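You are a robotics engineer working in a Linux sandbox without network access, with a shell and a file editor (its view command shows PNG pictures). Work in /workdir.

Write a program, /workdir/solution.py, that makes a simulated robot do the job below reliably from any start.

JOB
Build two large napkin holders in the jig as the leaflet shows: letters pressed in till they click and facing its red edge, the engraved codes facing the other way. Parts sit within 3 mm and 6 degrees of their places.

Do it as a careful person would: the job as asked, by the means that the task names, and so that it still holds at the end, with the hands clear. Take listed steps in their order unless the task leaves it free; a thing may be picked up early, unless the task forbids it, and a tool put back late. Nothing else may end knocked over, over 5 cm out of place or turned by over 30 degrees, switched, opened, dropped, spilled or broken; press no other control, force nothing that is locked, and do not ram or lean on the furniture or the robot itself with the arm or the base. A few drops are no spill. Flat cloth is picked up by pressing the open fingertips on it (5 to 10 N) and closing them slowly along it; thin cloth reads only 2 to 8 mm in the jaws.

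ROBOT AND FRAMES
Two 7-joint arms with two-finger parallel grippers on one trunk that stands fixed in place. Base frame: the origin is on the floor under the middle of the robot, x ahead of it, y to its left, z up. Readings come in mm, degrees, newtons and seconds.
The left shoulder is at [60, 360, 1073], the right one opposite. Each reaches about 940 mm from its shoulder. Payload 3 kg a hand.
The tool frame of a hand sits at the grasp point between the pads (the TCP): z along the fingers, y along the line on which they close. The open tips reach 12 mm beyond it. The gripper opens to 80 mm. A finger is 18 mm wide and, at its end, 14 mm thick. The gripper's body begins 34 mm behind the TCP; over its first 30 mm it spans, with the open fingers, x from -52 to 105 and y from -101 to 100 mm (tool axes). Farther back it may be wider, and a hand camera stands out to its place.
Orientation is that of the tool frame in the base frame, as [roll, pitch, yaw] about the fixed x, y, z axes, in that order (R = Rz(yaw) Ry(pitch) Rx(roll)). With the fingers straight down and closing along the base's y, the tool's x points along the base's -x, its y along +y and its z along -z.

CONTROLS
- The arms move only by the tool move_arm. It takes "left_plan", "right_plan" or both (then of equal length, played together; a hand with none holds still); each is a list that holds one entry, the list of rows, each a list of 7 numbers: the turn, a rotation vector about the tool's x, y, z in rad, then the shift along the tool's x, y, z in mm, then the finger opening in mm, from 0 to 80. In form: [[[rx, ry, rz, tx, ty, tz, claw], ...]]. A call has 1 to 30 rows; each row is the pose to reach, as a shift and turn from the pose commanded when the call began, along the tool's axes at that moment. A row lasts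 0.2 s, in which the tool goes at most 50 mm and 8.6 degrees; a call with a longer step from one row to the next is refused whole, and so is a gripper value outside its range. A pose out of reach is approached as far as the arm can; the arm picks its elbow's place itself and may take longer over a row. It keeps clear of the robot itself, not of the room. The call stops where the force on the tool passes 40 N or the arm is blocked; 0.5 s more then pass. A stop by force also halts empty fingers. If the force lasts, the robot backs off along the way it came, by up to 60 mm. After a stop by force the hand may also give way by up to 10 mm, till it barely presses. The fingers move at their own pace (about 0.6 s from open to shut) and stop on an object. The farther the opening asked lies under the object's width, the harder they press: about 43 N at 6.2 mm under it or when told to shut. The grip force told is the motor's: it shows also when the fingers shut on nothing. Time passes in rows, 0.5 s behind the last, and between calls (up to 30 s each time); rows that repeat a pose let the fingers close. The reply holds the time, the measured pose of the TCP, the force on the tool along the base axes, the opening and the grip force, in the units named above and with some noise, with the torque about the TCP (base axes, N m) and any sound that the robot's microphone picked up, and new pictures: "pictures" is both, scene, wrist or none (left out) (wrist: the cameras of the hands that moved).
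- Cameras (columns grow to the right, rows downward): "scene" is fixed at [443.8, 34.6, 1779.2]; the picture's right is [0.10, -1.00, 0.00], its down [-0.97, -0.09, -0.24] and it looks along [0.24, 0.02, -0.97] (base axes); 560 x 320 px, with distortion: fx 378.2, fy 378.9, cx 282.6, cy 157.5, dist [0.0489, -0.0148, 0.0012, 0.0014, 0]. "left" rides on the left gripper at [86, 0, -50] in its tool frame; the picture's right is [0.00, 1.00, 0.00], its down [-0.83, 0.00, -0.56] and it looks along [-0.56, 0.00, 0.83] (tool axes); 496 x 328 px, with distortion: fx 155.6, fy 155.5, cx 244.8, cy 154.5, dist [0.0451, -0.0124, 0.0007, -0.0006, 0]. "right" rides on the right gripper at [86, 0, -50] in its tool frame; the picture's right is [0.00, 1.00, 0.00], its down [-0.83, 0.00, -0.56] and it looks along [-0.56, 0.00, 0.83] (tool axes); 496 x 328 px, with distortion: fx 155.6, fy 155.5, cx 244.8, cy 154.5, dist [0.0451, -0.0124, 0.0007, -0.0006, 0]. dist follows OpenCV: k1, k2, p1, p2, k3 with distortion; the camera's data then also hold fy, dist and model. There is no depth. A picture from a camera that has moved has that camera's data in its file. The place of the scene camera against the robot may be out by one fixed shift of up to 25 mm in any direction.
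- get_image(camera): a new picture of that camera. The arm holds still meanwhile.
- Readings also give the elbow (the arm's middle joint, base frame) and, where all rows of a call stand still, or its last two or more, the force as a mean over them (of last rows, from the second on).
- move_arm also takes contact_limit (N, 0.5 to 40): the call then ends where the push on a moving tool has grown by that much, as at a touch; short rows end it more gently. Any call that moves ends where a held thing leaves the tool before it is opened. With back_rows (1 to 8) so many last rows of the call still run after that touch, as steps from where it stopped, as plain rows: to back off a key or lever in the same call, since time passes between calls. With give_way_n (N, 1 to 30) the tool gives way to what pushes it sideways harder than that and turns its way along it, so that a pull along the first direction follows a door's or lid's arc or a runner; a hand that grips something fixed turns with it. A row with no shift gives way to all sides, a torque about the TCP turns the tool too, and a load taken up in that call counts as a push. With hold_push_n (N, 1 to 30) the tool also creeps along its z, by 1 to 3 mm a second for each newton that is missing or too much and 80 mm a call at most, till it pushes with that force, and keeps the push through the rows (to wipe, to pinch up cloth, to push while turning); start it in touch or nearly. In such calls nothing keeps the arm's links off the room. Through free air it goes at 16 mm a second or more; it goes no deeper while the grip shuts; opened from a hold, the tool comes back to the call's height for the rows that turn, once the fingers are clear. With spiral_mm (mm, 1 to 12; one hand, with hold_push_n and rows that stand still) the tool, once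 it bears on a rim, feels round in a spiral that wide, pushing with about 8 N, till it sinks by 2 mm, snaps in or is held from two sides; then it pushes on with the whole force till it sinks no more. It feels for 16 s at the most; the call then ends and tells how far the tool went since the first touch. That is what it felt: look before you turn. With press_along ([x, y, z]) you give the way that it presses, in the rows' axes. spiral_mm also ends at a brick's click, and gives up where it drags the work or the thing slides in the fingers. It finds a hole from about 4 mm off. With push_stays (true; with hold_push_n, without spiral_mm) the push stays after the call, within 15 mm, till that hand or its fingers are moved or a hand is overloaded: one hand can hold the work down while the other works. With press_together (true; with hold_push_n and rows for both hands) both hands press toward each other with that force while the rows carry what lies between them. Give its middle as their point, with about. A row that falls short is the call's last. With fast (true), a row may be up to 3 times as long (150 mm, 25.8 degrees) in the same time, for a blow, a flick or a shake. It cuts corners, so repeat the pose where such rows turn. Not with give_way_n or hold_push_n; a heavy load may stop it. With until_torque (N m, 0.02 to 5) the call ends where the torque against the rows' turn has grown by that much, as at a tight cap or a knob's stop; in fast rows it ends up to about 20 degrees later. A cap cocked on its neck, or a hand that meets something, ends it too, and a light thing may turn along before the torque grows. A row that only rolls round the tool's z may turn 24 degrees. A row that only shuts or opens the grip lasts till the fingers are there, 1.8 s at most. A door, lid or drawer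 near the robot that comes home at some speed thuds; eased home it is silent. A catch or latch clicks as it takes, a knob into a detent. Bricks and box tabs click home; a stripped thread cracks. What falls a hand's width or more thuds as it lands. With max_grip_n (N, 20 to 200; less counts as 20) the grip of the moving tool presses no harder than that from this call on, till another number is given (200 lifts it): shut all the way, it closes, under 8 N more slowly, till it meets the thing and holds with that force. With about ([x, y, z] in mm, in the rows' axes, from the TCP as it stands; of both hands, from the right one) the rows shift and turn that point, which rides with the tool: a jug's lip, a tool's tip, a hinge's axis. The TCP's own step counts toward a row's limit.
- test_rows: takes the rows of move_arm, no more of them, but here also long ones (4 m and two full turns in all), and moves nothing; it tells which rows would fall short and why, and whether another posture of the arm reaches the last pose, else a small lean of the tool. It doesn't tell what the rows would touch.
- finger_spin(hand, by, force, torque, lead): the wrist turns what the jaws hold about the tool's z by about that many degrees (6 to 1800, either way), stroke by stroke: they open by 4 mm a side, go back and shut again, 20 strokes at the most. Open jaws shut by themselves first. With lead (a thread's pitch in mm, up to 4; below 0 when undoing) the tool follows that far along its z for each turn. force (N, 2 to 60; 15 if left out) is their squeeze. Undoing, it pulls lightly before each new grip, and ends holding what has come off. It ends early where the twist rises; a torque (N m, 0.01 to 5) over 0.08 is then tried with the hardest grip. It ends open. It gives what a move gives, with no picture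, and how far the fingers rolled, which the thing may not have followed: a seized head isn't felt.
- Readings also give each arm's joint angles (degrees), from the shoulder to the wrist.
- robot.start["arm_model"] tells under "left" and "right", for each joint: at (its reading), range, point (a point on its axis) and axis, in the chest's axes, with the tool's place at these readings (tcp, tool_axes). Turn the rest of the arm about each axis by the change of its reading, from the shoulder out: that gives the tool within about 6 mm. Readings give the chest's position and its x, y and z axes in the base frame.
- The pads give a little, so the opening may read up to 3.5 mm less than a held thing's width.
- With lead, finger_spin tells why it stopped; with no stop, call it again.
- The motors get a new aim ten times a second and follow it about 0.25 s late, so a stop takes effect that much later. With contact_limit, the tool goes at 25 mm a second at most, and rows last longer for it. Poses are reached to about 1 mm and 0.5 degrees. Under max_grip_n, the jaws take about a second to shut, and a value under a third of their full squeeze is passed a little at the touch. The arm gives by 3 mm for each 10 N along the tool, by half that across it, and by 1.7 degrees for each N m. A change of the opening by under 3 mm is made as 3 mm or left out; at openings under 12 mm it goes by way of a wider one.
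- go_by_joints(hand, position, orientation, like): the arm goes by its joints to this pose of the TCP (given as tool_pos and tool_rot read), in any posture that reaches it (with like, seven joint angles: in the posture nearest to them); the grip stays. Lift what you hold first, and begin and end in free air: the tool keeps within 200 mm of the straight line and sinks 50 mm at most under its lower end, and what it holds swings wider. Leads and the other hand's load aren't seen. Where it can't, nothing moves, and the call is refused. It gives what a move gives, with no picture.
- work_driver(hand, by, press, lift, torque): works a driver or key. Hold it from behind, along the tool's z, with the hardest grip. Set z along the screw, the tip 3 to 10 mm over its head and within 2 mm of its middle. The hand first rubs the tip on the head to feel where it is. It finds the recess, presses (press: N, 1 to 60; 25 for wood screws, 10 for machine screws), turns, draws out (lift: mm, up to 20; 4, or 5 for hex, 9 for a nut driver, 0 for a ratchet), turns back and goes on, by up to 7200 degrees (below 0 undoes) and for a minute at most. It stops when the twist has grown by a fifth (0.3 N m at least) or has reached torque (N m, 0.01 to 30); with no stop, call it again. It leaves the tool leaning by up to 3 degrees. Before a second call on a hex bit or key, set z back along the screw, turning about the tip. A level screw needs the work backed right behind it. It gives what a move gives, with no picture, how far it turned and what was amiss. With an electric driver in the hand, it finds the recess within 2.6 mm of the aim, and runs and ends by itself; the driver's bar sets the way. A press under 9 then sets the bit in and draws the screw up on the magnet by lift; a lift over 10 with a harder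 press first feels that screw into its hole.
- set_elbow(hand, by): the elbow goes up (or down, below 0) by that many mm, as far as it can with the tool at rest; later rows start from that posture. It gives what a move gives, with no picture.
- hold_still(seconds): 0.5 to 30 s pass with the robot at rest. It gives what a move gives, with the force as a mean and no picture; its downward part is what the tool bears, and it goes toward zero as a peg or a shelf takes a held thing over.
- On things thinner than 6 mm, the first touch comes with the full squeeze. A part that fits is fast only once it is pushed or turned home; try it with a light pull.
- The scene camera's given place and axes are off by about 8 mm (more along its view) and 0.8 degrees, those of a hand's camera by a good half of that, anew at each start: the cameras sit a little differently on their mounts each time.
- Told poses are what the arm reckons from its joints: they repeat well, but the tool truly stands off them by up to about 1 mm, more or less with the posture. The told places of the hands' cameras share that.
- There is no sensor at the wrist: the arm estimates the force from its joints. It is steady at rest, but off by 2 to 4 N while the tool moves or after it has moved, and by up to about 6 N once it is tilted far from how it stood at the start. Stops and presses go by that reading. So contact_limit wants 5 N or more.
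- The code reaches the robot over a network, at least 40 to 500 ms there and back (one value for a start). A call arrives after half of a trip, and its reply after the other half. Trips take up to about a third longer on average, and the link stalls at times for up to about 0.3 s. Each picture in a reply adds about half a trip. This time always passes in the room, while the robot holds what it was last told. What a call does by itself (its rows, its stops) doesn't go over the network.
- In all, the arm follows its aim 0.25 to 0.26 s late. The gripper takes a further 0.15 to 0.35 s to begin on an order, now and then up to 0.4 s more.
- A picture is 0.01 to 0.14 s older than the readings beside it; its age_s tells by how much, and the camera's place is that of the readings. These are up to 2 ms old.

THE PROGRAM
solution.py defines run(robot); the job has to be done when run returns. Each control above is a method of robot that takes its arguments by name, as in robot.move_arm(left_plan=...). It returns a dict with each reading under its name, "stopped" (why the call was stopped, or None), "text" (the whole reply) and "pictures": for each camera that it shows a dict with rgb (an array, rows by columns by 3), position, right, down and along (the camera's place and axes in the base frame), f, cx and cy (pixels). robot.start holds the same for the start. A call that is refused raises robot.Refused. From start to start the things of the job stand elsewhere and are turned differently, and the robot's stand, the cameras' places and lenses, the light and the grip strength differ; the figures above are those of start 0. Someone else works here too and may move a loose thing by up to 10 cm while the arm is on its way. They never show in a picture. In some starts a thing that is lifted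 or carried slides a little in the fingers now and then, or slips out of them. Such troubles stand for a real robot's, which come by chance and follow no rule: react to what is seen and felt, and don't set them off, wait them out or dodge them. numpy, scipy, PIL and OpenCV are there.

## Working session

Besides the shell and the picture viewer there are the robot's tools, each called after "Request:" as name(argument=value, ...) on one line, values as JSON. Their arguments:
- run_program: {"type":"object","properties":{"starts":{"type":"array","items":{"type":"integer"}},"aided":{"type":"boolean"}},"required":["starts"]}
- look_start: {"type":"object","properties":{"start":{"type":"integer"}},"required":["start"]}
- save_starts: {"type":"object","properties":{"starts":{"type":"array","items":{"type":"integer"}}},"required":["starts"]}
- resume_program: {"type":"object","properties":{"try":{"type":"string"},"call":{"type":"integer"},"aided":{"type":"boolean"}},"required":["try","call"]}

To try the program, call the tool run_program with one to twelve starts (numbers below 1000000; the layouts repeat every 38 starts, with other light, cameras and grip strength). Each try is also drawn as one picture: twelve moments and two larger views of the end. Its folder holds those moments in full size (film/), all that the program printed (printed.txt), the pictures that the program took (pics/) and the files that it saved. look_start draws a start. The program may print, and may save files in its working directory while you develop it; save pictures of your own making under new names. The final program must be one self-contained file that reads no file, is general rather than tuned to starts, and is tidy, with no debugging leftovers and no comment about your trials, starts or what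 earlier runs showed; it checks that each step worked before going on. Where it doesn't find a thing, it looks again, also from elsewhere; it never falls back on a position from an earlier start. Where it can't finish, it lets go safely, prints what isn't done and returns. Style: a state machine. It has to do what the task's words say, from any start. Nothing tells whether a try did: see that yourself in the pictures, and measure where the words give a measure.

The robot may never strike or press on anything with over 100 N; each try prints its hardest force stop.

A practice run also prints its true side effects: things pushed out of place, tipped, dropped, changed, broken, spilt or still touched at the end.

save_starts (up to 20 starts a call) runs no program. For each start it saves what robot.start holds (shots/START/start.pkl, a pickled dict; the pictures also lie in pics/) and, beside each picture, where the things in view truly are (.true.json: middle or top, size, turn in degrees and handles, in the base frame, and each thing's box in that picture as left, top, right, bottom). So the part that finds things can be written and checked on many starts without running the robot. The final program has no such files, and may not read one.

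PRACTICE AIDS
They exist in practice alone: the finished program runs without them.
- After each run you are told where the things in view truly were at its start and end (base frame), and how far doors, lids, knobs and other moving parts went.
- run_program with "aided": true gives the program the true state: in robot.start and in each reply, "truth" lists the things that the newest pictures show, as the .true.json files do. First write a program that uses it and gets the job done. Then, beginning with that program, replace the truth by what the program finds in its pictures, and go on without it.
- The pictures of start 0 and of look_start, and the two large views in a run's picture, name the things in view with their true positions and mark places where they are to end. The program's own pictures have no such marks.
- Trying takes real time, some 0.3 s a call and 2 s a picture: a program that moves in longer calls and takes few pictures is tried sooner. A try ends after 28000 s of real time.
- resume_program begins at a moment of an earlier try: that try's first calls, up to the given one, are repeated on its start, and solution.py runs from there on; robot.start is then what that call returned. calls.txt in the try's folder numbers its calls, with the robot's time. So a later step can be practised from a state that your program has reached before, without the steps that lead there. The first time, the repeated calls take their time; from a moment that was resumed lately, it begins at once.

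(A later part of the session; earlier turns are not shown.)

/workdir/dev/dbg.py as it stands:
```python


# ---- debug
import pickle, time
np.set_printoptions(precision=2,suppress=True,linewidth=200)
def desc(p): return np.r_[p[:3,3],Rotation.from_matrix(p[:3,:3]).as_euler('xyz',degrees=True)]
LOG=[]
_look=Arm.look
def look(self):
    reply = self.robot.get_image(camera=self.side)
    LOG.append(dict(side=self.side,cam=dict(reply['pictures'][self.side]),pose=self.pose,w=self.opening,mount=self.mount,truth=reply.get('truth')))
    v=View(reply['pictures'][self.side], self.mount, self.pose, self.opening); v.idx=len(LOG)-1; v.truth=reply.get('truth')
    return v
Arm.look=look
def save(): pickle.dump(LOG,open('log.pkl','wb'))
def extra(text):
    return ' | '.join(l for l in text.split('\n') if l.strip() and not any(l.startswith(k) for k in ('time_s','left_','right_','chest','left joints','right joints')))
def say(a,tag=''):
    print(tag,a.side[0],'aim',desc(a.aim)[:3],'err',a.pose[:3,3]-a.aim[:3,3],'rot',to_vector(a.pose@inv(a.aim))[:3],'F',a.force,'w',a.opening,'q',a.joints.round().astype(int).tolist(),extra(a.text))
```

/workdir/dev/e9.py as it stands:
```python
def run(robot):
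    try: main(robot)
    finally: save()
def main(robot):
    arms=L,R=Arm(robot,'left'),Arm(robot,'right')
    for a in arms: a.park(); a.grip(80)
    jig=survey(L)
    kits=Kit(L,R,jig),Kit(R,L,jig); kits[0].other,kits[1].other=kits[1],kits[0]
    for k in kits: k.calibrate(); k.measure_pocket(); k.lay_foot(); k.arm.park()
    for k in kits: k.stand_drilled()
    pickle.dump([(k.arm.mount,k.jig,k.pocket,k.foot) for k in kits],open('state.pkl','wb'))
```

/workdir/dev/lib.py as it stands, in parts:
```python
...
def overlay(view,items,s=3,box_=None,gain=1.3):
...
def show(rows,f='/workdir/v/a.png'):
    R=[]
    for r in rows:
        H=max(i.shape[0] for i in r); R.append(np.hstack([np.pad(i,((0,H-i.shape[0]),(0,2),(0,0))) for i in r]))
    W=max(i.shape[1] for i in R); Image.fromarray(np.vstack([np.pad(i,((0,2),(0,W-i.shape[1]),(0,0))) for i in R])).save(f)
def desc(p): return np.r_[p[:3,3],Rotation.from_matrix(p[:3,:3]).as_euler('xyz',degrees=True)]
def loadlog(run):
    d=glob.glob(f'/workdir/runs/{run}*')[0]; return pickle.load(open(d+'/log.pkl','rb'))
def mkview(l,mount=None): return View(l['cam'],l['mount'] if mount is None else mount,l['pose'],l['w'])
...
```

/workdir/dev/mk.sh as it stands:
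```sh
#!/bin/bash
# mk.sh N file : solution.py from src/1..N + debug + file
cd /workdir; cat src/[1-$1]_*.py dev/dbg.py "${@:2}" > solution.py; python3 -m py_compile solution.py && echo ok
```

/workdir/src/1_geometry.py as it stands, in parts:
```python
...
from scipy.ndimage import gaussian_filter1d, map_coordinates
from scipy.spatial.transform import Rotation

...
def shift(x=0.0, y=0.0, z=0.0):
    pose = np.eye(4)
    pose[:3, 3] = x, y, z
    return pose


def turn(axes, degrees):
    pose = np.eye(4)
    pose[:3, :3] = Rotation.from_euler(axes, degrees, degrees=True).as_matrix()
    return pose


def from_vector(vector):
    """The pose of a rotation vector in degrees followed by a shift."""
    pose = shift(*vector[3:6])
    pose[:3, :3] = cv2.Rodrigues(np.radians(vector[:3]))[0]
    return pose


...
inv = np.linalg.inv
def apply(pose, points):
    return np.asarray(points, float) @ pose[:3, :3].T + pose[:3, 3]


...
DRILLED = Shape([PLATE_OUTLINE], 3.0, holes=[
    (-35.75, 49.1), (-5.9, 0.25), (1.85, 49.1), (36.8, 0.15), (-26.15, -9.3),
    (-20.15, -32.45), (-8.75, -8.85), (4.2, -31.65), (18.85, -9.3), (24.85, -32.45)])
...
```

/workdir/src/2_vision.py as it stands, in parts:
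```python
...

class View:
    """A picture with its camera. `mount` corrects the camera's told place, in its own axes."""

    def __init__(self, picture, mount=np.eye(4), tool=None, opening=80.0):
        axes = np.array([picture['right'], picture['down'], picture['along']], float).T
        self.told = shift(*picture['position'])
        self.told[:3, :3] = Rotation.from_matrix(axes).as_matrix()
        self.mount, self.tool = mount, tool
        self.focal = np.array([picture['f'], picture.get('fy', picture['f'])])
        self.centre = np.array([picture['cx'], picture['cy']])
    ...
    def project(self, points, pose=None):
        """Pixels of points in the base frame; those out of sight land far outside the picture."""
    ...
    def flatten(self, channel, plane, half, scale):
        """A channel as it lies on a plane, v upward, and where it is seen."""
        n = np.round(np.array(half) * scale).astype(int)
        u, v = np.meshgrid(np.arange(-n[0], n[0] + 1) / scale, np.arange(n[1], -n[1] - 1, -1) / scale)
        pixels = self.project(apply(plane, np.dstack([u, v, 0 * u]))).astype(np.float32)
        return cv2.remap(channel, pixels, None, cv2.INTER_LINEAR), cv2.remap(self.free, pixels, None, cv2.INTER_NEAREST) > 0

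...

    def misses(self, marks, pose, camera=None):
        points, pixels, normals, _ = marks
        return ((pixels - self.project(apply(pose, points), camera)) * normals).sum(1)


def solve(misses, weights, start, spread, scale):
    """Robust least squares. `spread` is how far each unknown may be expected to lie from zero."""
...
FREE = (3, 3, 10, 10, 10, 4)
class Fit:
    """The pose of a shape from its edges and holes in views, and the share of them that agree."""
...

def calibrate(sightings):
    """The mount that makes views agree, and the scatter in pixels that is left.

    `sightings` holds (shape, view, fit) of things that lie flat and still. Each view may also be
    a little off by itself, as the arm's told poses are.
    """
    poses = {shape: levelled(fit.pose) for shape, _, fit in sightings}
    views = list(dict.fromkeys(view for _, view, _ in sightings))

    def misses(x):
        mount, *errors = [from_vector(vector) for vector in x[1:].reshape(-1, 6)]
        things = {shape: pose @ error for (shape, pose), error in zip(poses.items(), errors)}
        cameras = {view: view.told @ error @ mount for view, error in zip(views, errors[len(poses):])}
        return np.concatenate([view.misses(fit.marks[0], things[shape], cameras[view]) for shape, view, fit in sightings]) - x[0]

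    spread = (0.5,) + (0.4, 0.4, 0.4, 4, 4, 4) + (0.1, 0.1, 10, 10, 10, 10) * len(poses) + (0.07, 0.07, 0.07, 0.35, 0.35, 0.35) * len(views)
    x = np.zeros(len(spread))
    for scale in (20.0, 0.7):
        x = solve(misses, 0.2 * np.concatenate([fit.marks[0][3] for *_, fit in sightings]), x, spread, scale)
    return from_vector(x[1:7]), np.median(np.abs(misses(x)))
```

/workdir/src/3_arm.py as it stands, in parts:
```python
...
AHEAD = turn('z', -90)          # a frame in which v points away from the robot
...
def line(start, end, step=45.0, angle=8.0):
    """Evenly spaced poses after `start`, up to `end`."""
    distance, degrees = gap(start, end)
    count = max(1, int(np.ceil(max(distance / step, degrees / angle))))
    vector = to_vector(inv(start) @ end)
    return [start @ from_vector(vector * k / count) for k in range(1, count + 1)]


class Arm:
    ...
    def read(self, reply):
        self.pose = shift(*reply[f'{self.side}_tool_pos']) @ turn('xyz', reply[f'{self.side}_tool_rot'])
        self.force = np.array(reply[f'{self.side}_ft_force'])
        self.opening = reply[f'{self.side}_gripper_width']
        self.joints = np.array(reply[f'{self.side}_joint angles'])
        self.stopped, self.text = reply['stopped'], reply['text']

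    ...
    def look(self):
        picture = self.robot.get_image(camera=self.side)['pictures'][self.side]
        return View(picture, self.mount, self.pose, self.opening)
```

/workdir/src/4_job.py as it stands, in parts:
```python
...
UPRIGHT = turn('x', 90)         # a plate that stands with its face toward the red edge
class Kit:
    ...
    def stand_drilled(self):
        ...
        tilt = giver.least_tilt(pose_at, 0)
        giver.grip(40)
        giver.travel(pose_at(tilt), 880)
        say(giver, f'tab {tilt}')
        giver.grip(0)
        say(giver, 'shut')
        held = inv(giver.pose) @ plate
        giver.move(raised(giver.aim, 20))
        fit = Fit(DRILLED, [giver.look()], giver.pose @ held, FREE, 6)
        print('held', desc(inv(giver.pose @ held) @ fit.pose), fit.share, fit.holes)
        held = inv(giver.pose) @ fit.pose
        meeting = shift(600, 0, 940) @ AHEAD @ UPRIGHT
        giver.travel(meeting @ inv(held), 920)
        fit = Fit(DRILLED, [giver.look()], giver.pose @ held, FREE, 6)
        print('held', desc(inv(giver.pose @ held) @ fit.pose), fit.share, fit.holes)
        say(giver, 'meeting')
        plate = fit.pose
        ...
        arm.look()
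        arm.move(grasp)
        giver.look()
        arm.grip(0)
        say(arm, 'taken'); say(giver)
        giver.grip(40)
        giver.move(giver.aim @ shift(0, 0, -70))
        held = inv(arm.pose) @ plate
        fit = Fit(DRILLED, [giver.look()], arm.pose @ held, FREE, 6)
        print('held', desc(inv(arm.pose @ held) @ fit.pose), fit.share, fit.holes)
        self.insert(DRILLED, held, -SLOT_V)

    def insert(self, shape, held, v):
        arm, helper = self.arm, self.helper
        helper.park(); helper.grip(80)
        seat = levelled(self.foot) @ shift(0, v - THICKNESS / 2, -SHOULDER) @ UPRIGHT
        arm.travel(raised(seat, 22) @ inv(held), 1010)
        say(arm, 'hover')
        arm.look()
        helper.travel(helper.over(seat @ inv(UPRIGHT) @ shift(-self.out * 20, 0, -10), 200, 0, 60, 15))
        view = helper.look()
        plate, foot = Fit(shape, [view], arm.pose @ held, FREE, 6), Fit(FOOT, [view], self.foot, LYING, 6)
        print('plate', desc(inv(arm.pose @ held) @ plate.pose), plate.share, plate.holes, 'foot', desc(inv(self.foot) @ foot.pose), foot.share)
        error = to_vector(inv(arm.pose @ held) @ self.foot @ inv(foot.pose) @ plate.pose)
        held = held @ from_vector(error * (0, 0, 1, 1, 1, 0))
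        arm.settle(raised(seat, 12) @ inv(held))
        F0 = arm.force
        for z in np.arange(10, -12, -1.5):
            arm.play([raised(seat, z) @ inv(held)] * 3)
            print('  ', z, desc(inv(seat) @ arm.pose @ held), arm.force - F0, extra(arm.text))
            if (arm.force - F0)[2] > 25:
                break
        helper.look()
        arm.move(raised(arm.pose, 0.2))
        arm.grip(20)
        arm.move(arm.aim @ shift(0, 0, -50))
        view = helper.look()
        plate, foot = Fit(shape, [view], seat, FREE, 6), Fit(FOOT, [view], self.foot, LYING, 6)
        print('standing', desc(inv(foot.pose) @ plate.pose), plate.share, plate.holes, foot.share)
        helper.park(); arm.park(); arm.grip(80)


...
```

```bash
cd /workdir; cat runs/017_start36/printed.txt | cut -c1-260; ls runs/017_start36 runs/017_start36/film; ls v | head -50
```

```text
mount [ 0.19  0.11  0.34 -2.71  4.6  -1.12] 0.10435578310870999 22
pocket [705.32  50.8  748.49   0.     0.   -90.2 ] 0.9717514124293786
find [505.76 270.54 762.59  -0.03   0.02 -90.2 ] 0.94 1.0 0
nudged l aim [534.54 270.44 769.97] err [-0.24  0.26  0.43] rot [-0.  -0.1 -0.1] F [1.  0.  0.2] w 0.0 q [19, 26, -6, 144, 10, 0, 4] 
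find [497.24 270.44 762.8   -0.05   0.05 -90.07] 0.93 1.0 0
at foot l aim [489.49 276.1  771.13] err [ 0.11  0.4  -0.03] rot [-0.23  0.09 -0.07] F [1.4 0.5 2.4] w 79.8 q [21, 22, -8, 142, 71, 24, -146] 
shut l aim [489.49 276.1  771.13] err [-0.39 -0.2  -0.13] rot [-0.23  0.09 -0.07] F [0.7 1.1 2. ] w 57.0 q [21, 22, -8, 142, 72, 24, -146] 
held [-0.1  -1.41  0.3   0.04  0.12 -0.2 ] 0.8053097345132744
held 1 [ 0.07  0.48  0.1  -0.08 -0.01  0.04] 0.7723214285714286
down l aim [704.5   56.24 766.38] err [-0.3  -0.34  0.02] rot [-0.01  0.1  -0.09] F [-0.4 -0.1  3.4] w 57.0 q [27, 50, -4, 92, 40, 32, -99] stopped in row 6 (left hand): the force on the tool changed by as much as was asked; the commanded pose now lies on the 
left to go [ 0.34 -0.34  0.62 -0.1  -0.01 -0.09]
find [705.53  50.27 757.9   -0.28   0.03 -90.17] 0.88 1.0 0
foot in pocket [ 0.52  0.21  9.41 -0.28  0.03  0.03]
mount [ 0.35  0.42  0.37  4.27 -0.91 -1.93] 0.09734399141589001 22
pocket [ 705.08 -139.68  747.77    0.      0.    -89.73] 0.9891891891891892
find [ 504.73 -360.23  761.81   -0.05    0.03  -89.69] 0.94 1.0 0
nudged r aim [ 533.5  -360.08  769.19] err [-0.7  -0.62  0.21] rot [-0.1   0.3  -0.13] F [-0.4  1.6  0.5] w 0.0 q [-4, 25, 1, 145, -14, 0, 11] 
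find [ 495.72 -360.01  762.08   -0.02    0.01  -89.86] 0.93 1.0 0
at foot r aim [ 487.98 -365.67  770.42] err [-0.98 -0.33 -0.22] rot [-0.28  0.18 -0.07] F [-0.9  0.   1. ] w 80.0 q [-19, 22, 17, 145, 49, 18, -141] 
shut r aim [ 487.98 -365.67  770.42] err [-0.68 -0.33  0.18] rot [-0.28  0.18 -0.07] F [-0.9  1.7  3.9] w 57.2 q [-19, 22, 17, 145, 49, 18, -141] 
held [ 0.62 -1.11  0.31  0.11 -0.05 -0.15] 0.9459459459459459
held 1 [-0.2  -0.05 -0.12 -0.01 -0.02  0.08] 0.8063063063063063
down r aim [ 704.26 -145.24  766.6 ] err [-0.46 -0.56 -0.1 ] rot [-0.05  0.24 -0.13] F [-0.5  2.4  0.7] w 57.2 q [1, 48, 17, 101, 14, 26, -92] stopped in row 7 (right hand): the force on the tool changed by as much as was asked; the commanded pose now lies on 
left to go [ 0.57 -0.52  0.9  -0.24 -0.05 -0.13]
find [ 704.31 -139.76  757.04   -0.2    -0.    -89.77] 0.92 1.0 0
foot in pocket [ 0.08 -0.77  9.26 -0.2  -0.   -0.04]
find [ 727.9  -359.16  799.34   -0.02   -0.02  -89.72] 0.81 0.94 10
tab 0 r aim [ 670.21 -401.45  802.34] err [-1.41 -1.05 -0.04] rot [-0.2   0.3  -0.08] F [-0.7  0.   0.5] w 40.0 q [2, 34, -6, 113, 6, 33, -188] 
shut r aim [ 670.21 -401.45  802.34] err [-1.41 -0.95 -0.04] rot [-0.2   0.3  -0.08] F [-0.6  0.   1. ] w 26.4 q [2, 34, -6, 113, 6, 33, -188] 
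held [-1.28 -0.52  2.82  4.04 -0.52  2.19] 0.6944444444444444 2
held [-11.72 -37.27 -21.52  -1.11  10.04 -17.93] 0.2184873949579832 2
meeting r aim [595.99 -41.95 879.69] err [ 1.11 -0.75  0.21] rot [-0.25  0.33 -0.23] F [-4.6 -1.9  3.2] w 26.4 q [20, 31, 21, 130, -140, 76, -19] 
taken l aim [618.6  43.3 958.9] err [-1.2 -0.1  0.5] rot [-0.07  0.6  -0.94] F [-4.3  4.3  6.9] w 10.0 q [53, 21, -27, 113, 35, 42, -78] 
 r aim [595.99 -41.95 879.69] err [ 1.11 -0.75  0.21] rot [-0.25  0.33 -0.23] F [-4.6 -1.9  3.2] w 26.4 q [20, 31, 21, 130, -140, 76, -19] 
held [ 5.74  3.82 12.48 13.42  7.13  1.26] 0.17365269461077845 1
hover l aim [682.19  98.6  871.68] err [-0.79 -0.6  -0.68] rot [ 0.09 -0.21 -0.21] F [-0.7 -0.9 -1.6] w 5.2 q [35, 37, -21, 102, 63, 52, -117] 
plate [-2.35 -4.44 -1.19 -2.67 -2.29  4.13] 0.17365269461077845 0 foot [-0.7  -0.75 -0.51  0.09 -0.08  0.42] 0.7038461538461539
   10.0 [ 0.18  9.51  1.12 -0.06 -0.13 -0.01] [-0.2  0.9  2.5] 
   8.5 [ 0.58  8.01  1.02 -0.06 -0.13 -0.01] [0.  2.3 2.1] 
   7.0 [ 0.28  6.71  0.82 -0.06 -0.13 -0.01] [-1.3  1.2  1.6] 
   5.5 [ 0.38  5.41  1.22 -0.06 -0.13 -0.01] [-1.5  1.5  2.1] 
   4.0 [ 0.58  3.61  1.02 -0.06 -0.13 -0.01] [-1.7  1.1  0.9] 
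   2.5 [ 0.58  2.01  1.02 -0.06 -0.13 -0.01] [-0.8  0.6  1. ] 
   1.0 [ 0.48  0.91  0.92 -0.06 -0.13 -0.01] [-0.2  0.2  0.9] 
   -0.5 [ 0.58 -0.89  1.02 -0.06 -0.13 -0.01] [0.7 1.5 1.4] 
   -2.0 [ 0.68 -1.89  0.82 -0.06 -0.13 -0.01] [0.3 1.  0.7] 
   -3.5 [ 0.68 -3.59  0.92 -0.06 -0.13 -0.01] [ 0.5  0.7 -0.1] 
   -5.0 [ 0.68 -5.39  1.02 -0.06 -0.13 -0.01] [1.3 0.5 1.2] 
   -6.5 [-0.02 -7.19  1.12 -0.06 -0.13 -0.01] [-0.2  1.6  2.1] 
   -8.0 [ 0.38 -8.69  1.32 -0.06 -0.13 -0.01] [-1.6  1.6  2.1] 
   -9.5 [ 0.18 -9.79  1.22 -0.06 -0.13 -0.01] [-1.4  2.1  1.5] 
   -11.0 [  0.48 -11.69   1.32  -0.06  -0.13  -0.01] [-0.4  2.   1. ] 
standing [  2.   -17.44  42.59  79.85   0.73   0.49] 0.4491017964071856 2 0.26153846153846155
find [728.1  270.75 799.56  -0.13   0.07 -90.06] 0.77 0.95 10
tab 0 l aim [670.24 312.82 802.56] err [-1.24 -0.22 -0.86] rot [ 0.1  -0.1  -0.14] F [0.2 1.  0.7] w 39.6 q [24, 36, -20, 112, 20, 34, -189] 
shut l aim [670.24 312.82 802.56] err [-1.14 -0.32 -1.06] rot [ 0.1  -0.1  -0.14] F [0.2 1.2 0.7] w 26.4 q [24, 36, -20, 112, 20, 34, -189] 
held [-0.19 -0.04 -0.09 -0.15  0.07 -0.4 ] 0.4657534246575342 8
held [-0.12 -0.51 -0.77  0.01  0.15  0.09] 0.3972602739726027 8
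meeting l aim [598.17  41.08 880.7 ] err [-1.37  0.62 -0.2 ] rot [ 0.14  0.09 -0.13] F [-1.1 -0.6  0.1] w 26.4 q [35, 32, 7, 129, -138, 78, -15] 
taken r aim [602.23 -47.44 983.04] err [ 0.87 -0.86  0.06] rot [-0.45  0.41  0.22] F [-1.4 -1.4 -0.2] w 5.2 q [40, 16, -17, 116, 53, 47, -103] 
 l aim [598.17  41.08 880.7 ] err [-1.37  0.62 -0.2 ] rot [ 0.14  0.09 -0.13] F [-1.1 -0.6  0.1] w 26.4 q [35, 32, 7, 129, -138, 78, -15] 
held [-0.68  0.08 -1.74  0.08  0.78 -0.18] 0.646551724137931 8
hover r aim [ 683.07 -188.7   870.4 ] err [ 0.53 -1.3  -0.6 ] rot [-0.05  0.42 -0.28] F [-2.5  1.   1. ] w 5.2 q [27, 34, -21, 105, 60, 55, -122] 
plate [-0.74  0.08 -1.73 -0.35 -0.12 -0.08] 0.3473053892215569 10 foot [ 0.95  1.52  0.42  0.   -0.03 -0.32] 0.5230769230769231
   10.0 [ 0.6   9.65 -0.14 -0.42 -0.28 -0.06] [-0.3 -0.7  0.6] 
   8.5 [ 0.63  8.74 -0.04 -0.42 -0.28 -0.16] [ 0.1 -0.5  1.6] 
   7.0 [-0.05  7.02 -0.15 -0.41 -0.28 -0.26] [-0.7  0.5  0.7] 
   5.5 [ 0.    5.13 -0.5  -0.17 -0.35 -0.06] [-0.5  0.5  1.1] 
   4.0 [-0.07  4.41 -0.52 -0.09 -0.31 -0.16] [ 0.2  1.1 -0.6] 
   2.5 [-0.22  2.84 -0.62 -0.09 -0.31  0.04] [-0.1  1.  -1.8] 
   1.0 [-0.07  1.01 -0.42 -0.09 -0.31 -0.16] [-1.1  2.9  2.2] 
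   -0.5 [-0.09  0.83 -0.42 -0.09 -0.31 -0.06] [-1.7  2.5  4.2] 
   -2.0 [ 0.    0.82 -0.54 -0.   -0.36 -0.06] [-1.6  3.1  8.4] 
   -3.5 [-0.09  0.83 -0.92 -0.09 -0.31 -0.06] [-2.2  2.2 10.6] 
   -5.0 [ 0.1   0.82 -1.04 -0.   -0.36 -0.06] [-2.1  3.1 12.4] 
   -6.5 [ 0.13  0.81 -1.22 -0.09 -0.31 -0.16] [-2.6  3.2 16.3] 
   -8.0 [ 0.13  0.81 -1.62 -0.09 -0.31 -0.16] [-3.   3.3 18.3] 
   -9.5 [ 0.21  0.72 -1.84 -0.   -0.36 -0.06] [-3.2  2.3 22. ] 
   -11.0 [ 0.13  0.91 -2.24 -0.   -0.36 -0.16] [-3.5  2.2 24.1] 
standing [  0.33 -25.55  48.32  89.99   0.03  -0.25] 0.5688622754491018 10 0.3
runs/017_start36:
calls.txt
film
film.png
log.pkl
pics
printed.txt
solution.py
state.pkl

runs/017_start36/film:
00_0s.png
01_23s.png
02_50s.png
03_66s.png
04_88s.png
05_111s.png
06_143s.png
07_181s.png
08_224s.png
09_266s.png
10_330s.png
11_402s.png
a.png
b.png
m0.png
m1.png
m2.png
m3.png
```

View /workdir/start0/pics/000_scene.png

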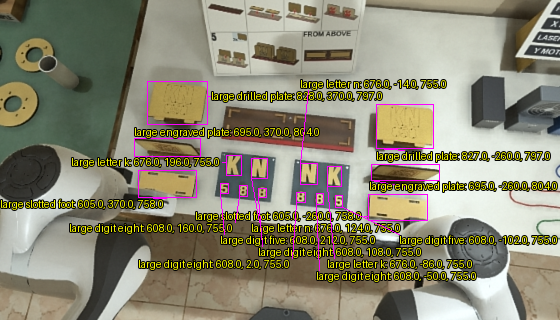

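```bash
cd /workdir; cat > /tmp/a.py <<'E'
exec(open('dev/lib.py').read())
L=loadlog('017')
for i,l in enumerate(L): print(i,l['side'],desc(l['pose']),l['w'])
E
python3 /tmp/a.py | tail -25; ls v | wc -l; ls pics | head
```

```text
32 right [ 535.3 -360.3  874.1  180.    -0.2 -179.7] 80.0
33 right [ 525.6 -359.7  873.  -179.9   -0.2 -179.9] 80.0
34 right [ 472.6 -365.7  800.1 -177.2   19.8  -88.9] 57.2
35 right [ 704.1 -145.7  789.2 -176.2   19.7  -88.5] 57.2
36 right [ 633.6 -140.7  815.6  179.9  -24.7    0.2] 80.0
37 right [ 656.7 -361.1  856.9  179.8  -24.9    0.2] 80.0
38 right [ 669.5 -402.5  822.4  179.8    0.4    0.2] 26.4
39 right [ 597.1  -42.7  879.9 -156.4  -84.9  -23.6] 26.4
40 left [ 614.1   57.4 1005.9  178.4   17.3   99.1] 29.8
41 right [ 597.1  -42.7  879.9 -156.4  -84.9  -23.6] 26.4
42 right [ 526.8  -43.   885.  -153.2  -84.9  -26.5] 40.4
43 left [ 681.4   98.   871.  -179.9   34.9   88.6] 5.2
44 right [ 554.2   -6.6  845.9 -164.9  -59.5   -0.3] 80.0
45 right [ 554.2   -6.6  845.9 -164.9  -59.5   -0.3] 80.0
46 right [ 554.2   -6.6  845.9 -164.9  -59.5   -0.3] 80.0
47 left [ 656.9  270.8  857.3 -179.9  -24.8   -0.3] 79.6
48 left [ 669.1  312.4  822.  -179.9    0.    -0.2] 26.4
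49 left [596.8  41.7 880.5  39.3 -89.8 140.6] 26.4
50 right [ 603.1  -77.  1023.7  179.6   34.7  -90.2] 29.6
51 left [596.8  41.7 880.5  39.3 -89.8 140.6] 26.4
52 left [526.5  41.2 880.2  78.  -89.7 101.9] 40.2
53 right [ 683.6 -190.   869.8  179.    34.5  -90.4] 5.2
54 left [550.8 -84.  844.3 164.8 -59.7   0.4] 80.0
55 left [550.8 -84.  844.3 164.8 -59.7   0.4] 80.0
56 left [550.8 -84.  844.3 164.8 -59.7   0.4] 80.0
6
```

```bash
cd /workdir; cat > /tmp/a.py <<'E'
exec(open('dev/lib.py').read())
L=loadlog('017')
im=lambda i: np.array(Image.fromarray(np.clip(L[i]['cam']['rgb']*1.2,0,255).astype(np.uint8)))
show([[im(37),im(38),im(39)],[im(47),im(48),im(49)],[im(53),im(54),im(56)]])
for i in (37,38,39,47,48,49):
    t=L[i]['truth']
    print(i,[ (x) for x in (t or []) if 'drilled' in str(x)][:2])
E
python3 /tmp/a.py | cut -c1-700
```

```text
37 [{'name': 'large drilled plate', 'centre': [728.0, 270.0, 797.0], 'size': [150.0, 112.0, 6.0], 'yaw': -90.0, 'tilt': 0, 'foot_top_z': [794.0, 799.0]}, {'name': 'large drilled plate', 'centre': [728.0, -360.0, 797.0], 'size': [150.0, 112.0, 6.0], 'yaw': -90.0, 'tilt': 0, 'foot_top_z': [794.0, 799.0]}]
38 [{'name': 'large drilled plate', 'centre': [728.0, 270.0, 797.0], 'size': [150.0, 112.0, 6.0], 'yaw': -90.0, 'tilt': 0, 'foot_top_z': [794.0, 799.0]}, {'name': 'large drilled plate', 'centre': [728.0, -361.0, 817.0], 'size': [150.0, 112.0, 6.0], 'yaw': -89.0, 'tilt': 0, 'foot_top_z': [814.0, 820.0]}]
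39 [{'name': 'large drilled plate', 'centre': [728.0, 270.0, 797.0], 'size': [150.0, 112.0, 6.0], 'yaw': -90.0, 'tilt': 0, 'foot_top_z': [794.0, 799.0]}, {'name': 'large drilled plate', 'centre': [608.0, -3.0, 939.0], 'size': [150.0, 112.0, 6.0], 'yaw': -90.0, 'tilt': 85, 'foot_top_z': [881.0, 997.0]}]
47 [{'name': 'large drilled plate', 'centre': [728.0, 270.0, 797.0], 'size': [150.0, 112.0, 6.0], 'yaw': -90.0, 'tilt': 0, 'foot_top_z': [794.0, 799.0]}, {'name': 'large drilled plate', 'centre': [678.0, 24.0, 814.0], 'size': [150.0, 112.0, 6.0], 'yaw': -91.0, 'tilt': 90, 'foot_top_z': [758.0, 870.0]}]
48 [{'name': 'large drilled plate', 'centre': [728.0, 270.0, 817.0], 'size': [150.0, 112.0, 6.0], 'yaw': -90.0, 'tilt': 0, 'foot_top_z': [814.0, 820.0]}, {'name': 'large drilled plate', 'centre': [678.0, 24.0, 814.0], 'size': [150.0, 112.0, 6.0], 'yaw': -91.0, 'tilt': 90, 'foot_top_z': [758.0, 870.0]}]
49 [{'name': 'large drilled plate', 'centre': [602.0, 1.0, 939.0], 'size': [150.0, 112.0, 6.0], 'yaw': -90.0, 'tilt': 90, 'foot_top_z': [882.0, 995.0]}, {'name': 'large drilled plate', 'centre': [678.0, 24.0, 814.0], 'size': [150.0, 112.0, 6.0], 'yaw': -91.0, 'tilt': 90, 'foot_top_z': [758.0, 870.0]}]
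```

View /workdir/v/a.png

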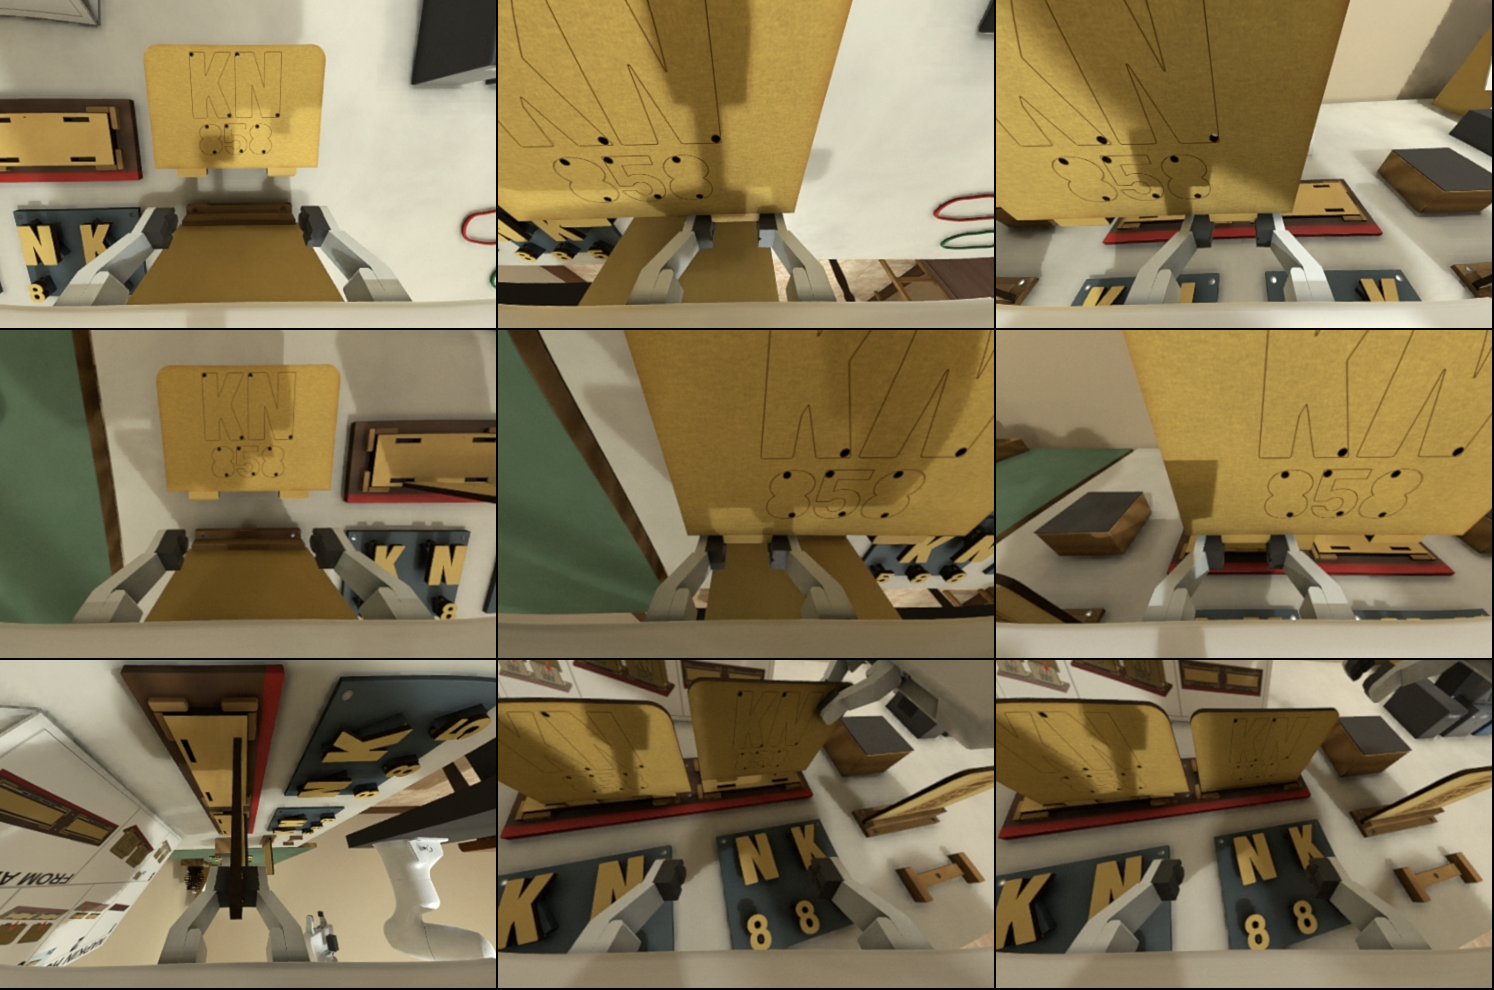

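```bash
cd /workdir; python3 - <<'E'
s=open('src/2_vision.py').read()
s=s.replace('''    def misses(self, marks, pose, camera=None):''','''    def match_holes(self, holes, guess, reach, spread):
        """The pose near the guess at which a pattern of holes falls on dark dots."""
        scale, half = 2.0, np.abs(holes[:, :2]).max(0) + reach + 8
        image, seen = self.flatten(self.light, guess, half, scale)
        around = cv2.morphologyEx(cv2.GaussianBlur(image, (0, 0), 1.0), cv2.MORPH_CLOSE, np.ones((17, 17)))
        dark = cv2.GaussianBlur(1 - image / np.maximum(around, 0.02), (0, 0), 1.6)
        dark -= np.max([cv2.morphologyEx(dark, cv2.MORPH_OPEN, bar) for bar in BARS], 0)
        dark *= cv2.erode(seen.astype(np.uint8), np.ones((9, 9)))
        rows, columns = np.nonzero((dark == cv2.dilate(dark, np.ones((9, 9)))) & (dark > 0.08))
        if len(rows) < 3:
            return guess
        dots = np.c_[columns - image.shape[1] // 2, image.shape[0] // 2 - rows, 0 * rows] / scale
        worth = np.minimum(dark[rows, columns] / 0.25, 1)

        def merit(pose):
            return (worth * np.exp(-(cdist(apply(pose, holes), dots) / 3) ** 2)).max(1).sum()

        turned = [turn('z', angle) for angle in np.arange(-12, 13, 3)]
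        tries = [shift(*(dot - hole)) @ pose for pose in turned for hole in apply(pose, holes) for dot in dots
                 if np.linalg.norm(dot - hole) <= reach]
        if not tries:
            return guess
        distances = cdist(apply(max(tries, key=merit), holes), dots)
        paired = distances.min(1) < 5
        pixels = self.project(apply(guess, dots[distances.argmin(1)[paired]]))
        x = np.zeros(6)
        for tolerance in (50.0, 2.0):
            x = solve(lambda x: (pixels - self.project(apply(guess @ from_vector(x), holes[paired]))).ravel(), np.ones(pixels.size), x, spread, tolerance)
        return guess @ from_vector(x)

    def misses(self, marks, pose, camera=None):''')
s=s.replace('''class View:
''','''BARS = [cv2.line(np.zeros((17, 17), np.uint8), (8 - a, 8 - b), (8 + a, 8 + b), 1) for a, b in (
    (8, 0), (8, 3), (6, 6), (3, 8), (0, 8), (-3, 8), (-6, 6), (-8, 3))]


class View:
''',1)
open('src/2_vision.py','w').write(s)
s=open('src/1_geometry.py').read()
s=s.replace("from scipy.spatial.transform","from scipy.spatial.distance import cdist\nfrom scipy.spatial.transform")
open('src/1_geometry.py','w').write(s)
E
cat > /tmp/a.py <<'E'
exec(open('dev/lib.py').read())
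import time
L=loadlog('017')
rng=np.random.default_rng(0)
G={38:shift(728,-361,819.5)@AHEAD,39:shift(605,-3,939)@AHEAD@turn('x',85),48:shift(728,270,819.5)@AHEAD,49:shift(599.5,1,939)@AHEAD@UPRIGHT,52:shift(599.5,1,939)@AHEAD@UPRIGHT,56:shift(680,-141,805)@AHEAD@UPRIGHT}
rows=[]
for i,g in G.items():
    v=mkview(L[i]); res=[]
    for k in range(8):
        g2=g@from_vector(rng.normal(size=6)*(2,2,3,4,4,2))
        t=time.time()
        p=v.match_holes(DRILLED.holes,g2,15,FREE)
        f=Fit(DRILLED,[v],p,FREE,2.5)
        res.append(np.r_[desc(inv(g)@p),desc(inv(g)@f.pose),f.holes,f.share,time.time()-t])
    print(i);print(np.array(res))
    rows.append(overlay(v,[(DRILLED,f.pose)],1))
show([rows[:3],rows[3:]])
E
python3 /tmp/a.py
```

```text
38
[[-0.58  0.04 -0.28  0.07  0.01  1.14 -0.74 -0.19 -0.51  0.15  0.21  0.98  8.    0.67  0.04]
 [-0.45  0.04 -0.17  0.03 -0.43  1.11 -0.74 -0.19 -0.51  0.15  0.21  0.98  8.    0.67  0.04]
 [-0.66 -0.04 -0.52 -0.56 -0.3   1.37 -0.74 -0.19 -0.51  0.14  0.21  0.98  8.    0.67  0.05]
 [-0.81 -0.26 -0.58 -0.26 -0.43  1.29 -0.74 -0.19 -0.51  0.15  0.21  0.98  8.    0.67  0.04]
 [-0.54 -0.04 -0.35 -0.33 -0.35  1.19 -0.74 -0.19 -0.51  0.14  0.21  0.98  8.    0.67  0.05]
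 [-0.82 -0.24 -0.66 -0.15  0.17  1.17 -0.74 -0.19 -0.51  0.14  0.21  0.98  8.    0.67  0.04]
 [-0.65 -0.02 -0.43 -0.42 -0.26  1.22 -0.74 -0.19 -0.51  0.14  0.21  0.98  8.    0.67  0.05]
 [-0.51  0.02 -0.17 -0.12 -0.61  1.42 -0.74 -0.19 -0.51  0.14  0.21  0.98  8.    0.67  0.05]]
39
[[ 0.03  0.55  0.41  0.52 -0.19 -1.   -0.14  0.42  0.14  0.44  0.13 -1.2   8.    0.33  0.04]
 [-0.04  0.5   0.4   0.51 -0.16 -0.98 -0.14  0.42  0.14  0.44  0.13 -1.2   8.    0.33  0.04]
 [-0.24  0.25 -0.11  0.09  0.18 -1.13 -0.14  0.42  0.14  0.44  0.13 -1.2   8.    0.33  0.04]
 [-0.33  0.21 -0.27  0.04  0.19 -1.21 -0.14  0.42  0.14  0.44  0.13 -1.2   8.    0.33  0.04]
 [-0.09  0.44  0.27  0.64 -0.1  -1.35 -0.14  0.42  0.14  0.44  0.13 -1.2   8.    0.33  0.04]
 [-0.29  0.27  0.08  0.62  0.21 -1.51 -0.14  0.42  0.14  0.44  0.13 -1.2   8.    0.33  0.04]
 [-0.18  0.33  0.14  0.73  0.19 -1.26 -0.14  0.42  0.14  0.44  0.13 -1.2   8.    0.33  0.05]
 [-0.34  0.38 -0.18 -0.24 -0.33 -1.05 -0.14  0.42  0.14  0.44  0.13 -1.2   8.    0.33  0.04]]
48
[[-1.01  0.12  0.66  0.08  0.39 -0.67 -0.84  0.05  0.36 -0.25  0.07 -0.47  8.    0.47  0.04]
 [-0.99  0.12  0.65  0.04  0.22 -0.48 -0.84  0.06  0.36 -0.25  0.07 -0.47  8.    0.47  0.04]
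 [-0.98  0.18  0.73 -0.38  0.58 -0.93 -0.84  0.06  0.36 -0.25  0.07 -0.47  8.    0.47  0.04]
 [-0.83  0.09  0.39 -0.45  0.03 -0.55 -0.84  0.06  0.36 -0.25  0.07 -0.47  8.    0.47  0.04]
 [-1.13  0.34  0.99  0.32  0.63 -0.43 -0.84  0.06  0.36 -0.25  0.07 -0.47  8.    0.47  0.04]
 [-0.96  0.07  0.54 -0.24  0.33 -0.5  -0.84  0.06  0.36 -0.25  0.07 -0.47  8.    0.47  0.04]
 [-1.04  0.28  0.82 -0.16  0.73 -0.72 -0.84  0.06  0.36 -0.25  0.07 -0.47  8.    0.47  0.04]
 [-1.03  0.37  0.62 -0.77  0.37 -0.63 -0.84  0.06  0.36 -0.25  0.07 -0.47  8.    0.47  0.04]]
49
[[ 0.51  0.11 -0.02 -0.11  0.29 -0.07  0.41  0.19  0.1  -0.09  0.02 -0.05  8.    0.4   0.05]
 [ 0.63 -0.03 -0.45 -0.58 -0.27  0.1   0.41  0.19  0.1  -0.09  0.02 -0.05  8.    0.4   0.04]
 [ 0.42  0.35  0.37  0.07  0.42 -0.44  0.41  0.19  0.1  -0.09  0.02 -0.05  8.    0.4   0.04]
 [ 0.27  0.26  0.35  0.04  0.23 -0.04  0.41  0.19  0.1  -0.09  0.02 -0.05  8.    0.4   0.04]
 [ 0.4   0.06  0.06 -0.15  0.07  0.1   0.41  0.19  0.1  -0.09  0.02 -0.05  8.    0.4   0.04]
 [ 0.31  0.42  0.37 -0.31  0.36 -0.39  0.41  0.19  0.1  -0.09  0.02 -0.05  8.    0.4   0.04]
 [ 0.47  0.16  0.23  0.34  0.18  0.02  0.41  0.19  0.1  -0.09  0.02 -0.05  8.    0.4   0.04]
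 [ 0.24  0.27  0.46  0.53  0.03  0.31  0.41  0.19  0.1  -0.09  0.02 -0.05  8.    0.4   0.04]]
52
[[-0.53  0.58 -0.46  1.19  1.71 -0.26 -0.29  0.27 -1.61  0.04  0.81 -0.2   8.    0.65  0.04]
 [-0.61  0.62 -0.38  1.35  1.67  0.01 -0.29  0.27 -1.61  0.04  0.81 -0.2   8.    0.65  0.04]
 [-0.55  0.45 -0.6   1.24  0.89 -0.32 -0.29  0.27 -1.61  0.04  0.8  -0.2   8.    0.65  0.04]
 [-0.78  0.58 -0.07  1.21  1.69  0.14 -0.29  0.27 -1.61  0.04  0.81 -0.2   8.    0.65  0.04]
 [-0.68  0.5  -0.59  1.25  1.29 -0.02 -0.29  0.27 -1.61  0.04  0.81 -0.2   8.    0.65  0.04]
 [-0.62  0.67 -0.05  1.19  1.95 -0.37 -0.29  0.27 -1.61  0.04  0.81 -0.2   8.    0.65  0.04]
 [-0.55  0.5  -0.58  1.57  1.07  0.03 -0.29  0.27 -1.61  0.04  0.81 -0.2   8.    0.65  0.03]
 [-0.7   0.59 -0.1   1.27  1.73 -0.01 -0.29  0.27 -1.61  0.04  0.81 -0.2   8.    0.65  0.04]]
56
[[-0.36  0.7  -1.16  0.05 -0.12 -0.02 -0.21  0.44 -1.52 -0.22 -0.21 -0.05 10.    0.57  0.04]
 [-0.32  0.47 -1.45  0.03  0.09 -0.07 -0.2   0.44 -1.52 -0.22 -0.21 -0.05 10.    0.57  0.04]
 [-0.44  0.64 -1.16  0.29 -0.21  0.09 -0.21  0.44 -1.52 -0.22 -0.21 -0.05 10.    0.57  0.04]
 [-0.09  0.18 -1.76 -0.08 -0.38  0.16 -0.2   0.44 -1.52 -0.22 -0.21 -0.05 10.    0.57  0.04]
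 [-0.14  0.04 -1.79 -0.16  0.12 -0.11 -0.2   0.44 -1.52 -0.22 -0.21 -0.05 10.    0.57  0.04]
 [-0.1   0.   -1.81  0.16 -0.05  0.12 -0.2   0.44 -1.52 -0.22 -0.21 -0.05 10.    0.57  0.04]
 [-0.22  0.21 -1.46 -0.06 -0.07 -0.14 -0.2   0.44 -1.52 -0.22 -0.21 -0.05 10.    0.57  0.04]
 [-0.07  0.11 -1.77  0.06 -0.22  0.07 -0.2   0.44 -1.52 -0.22 -0.21 -0.05 10.    0.57  0.04]]
```

```bash
cd /workdir; python3 - <<'E'
s=open('src/2_vision.py').read()
s=s.replace('''def calibrate(sightings):''','''def fit_drilled(view, guess, reach=15.0, spread=FREE):
    return Fit(DRILLED, [view], view.match_holes(DRILLED.holes, guess, reach, spread), spread, 2.5)


def calibrate(sightings):''')
open('src/2_vision.py','w').write(s)
s=open('src/4_job.py').read()
s=s.replace("Fit(DRILLED, [giver.look()], giver.pose @ held, FREE, 6)","fit_drilled(giver.look(), giver.pose @ held)")
s=s.replace("Fit(DRILLED, [giver.look()], arm.pose @ held, FREE, 6)","fit_drilled(giver.look(), arm.pose @ held)")
s=s.replace("Fit(shape, [view], arm.pose @ held, FREE, 6)","fit_drilled(view, arm.pose @ held)")
s=s.replace("Fit(shape, [view], seat, FREE, 6)","fit_drilled(view, seat)")
s=s.replace("if (arm.force - F0)[2] > 25:","if (arm.force - F0)[2] > 10:")
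open('src/4_job.py','w').write(s)
E
dev/mk.sh 4 dev/e9.py
```

```text
ok
```

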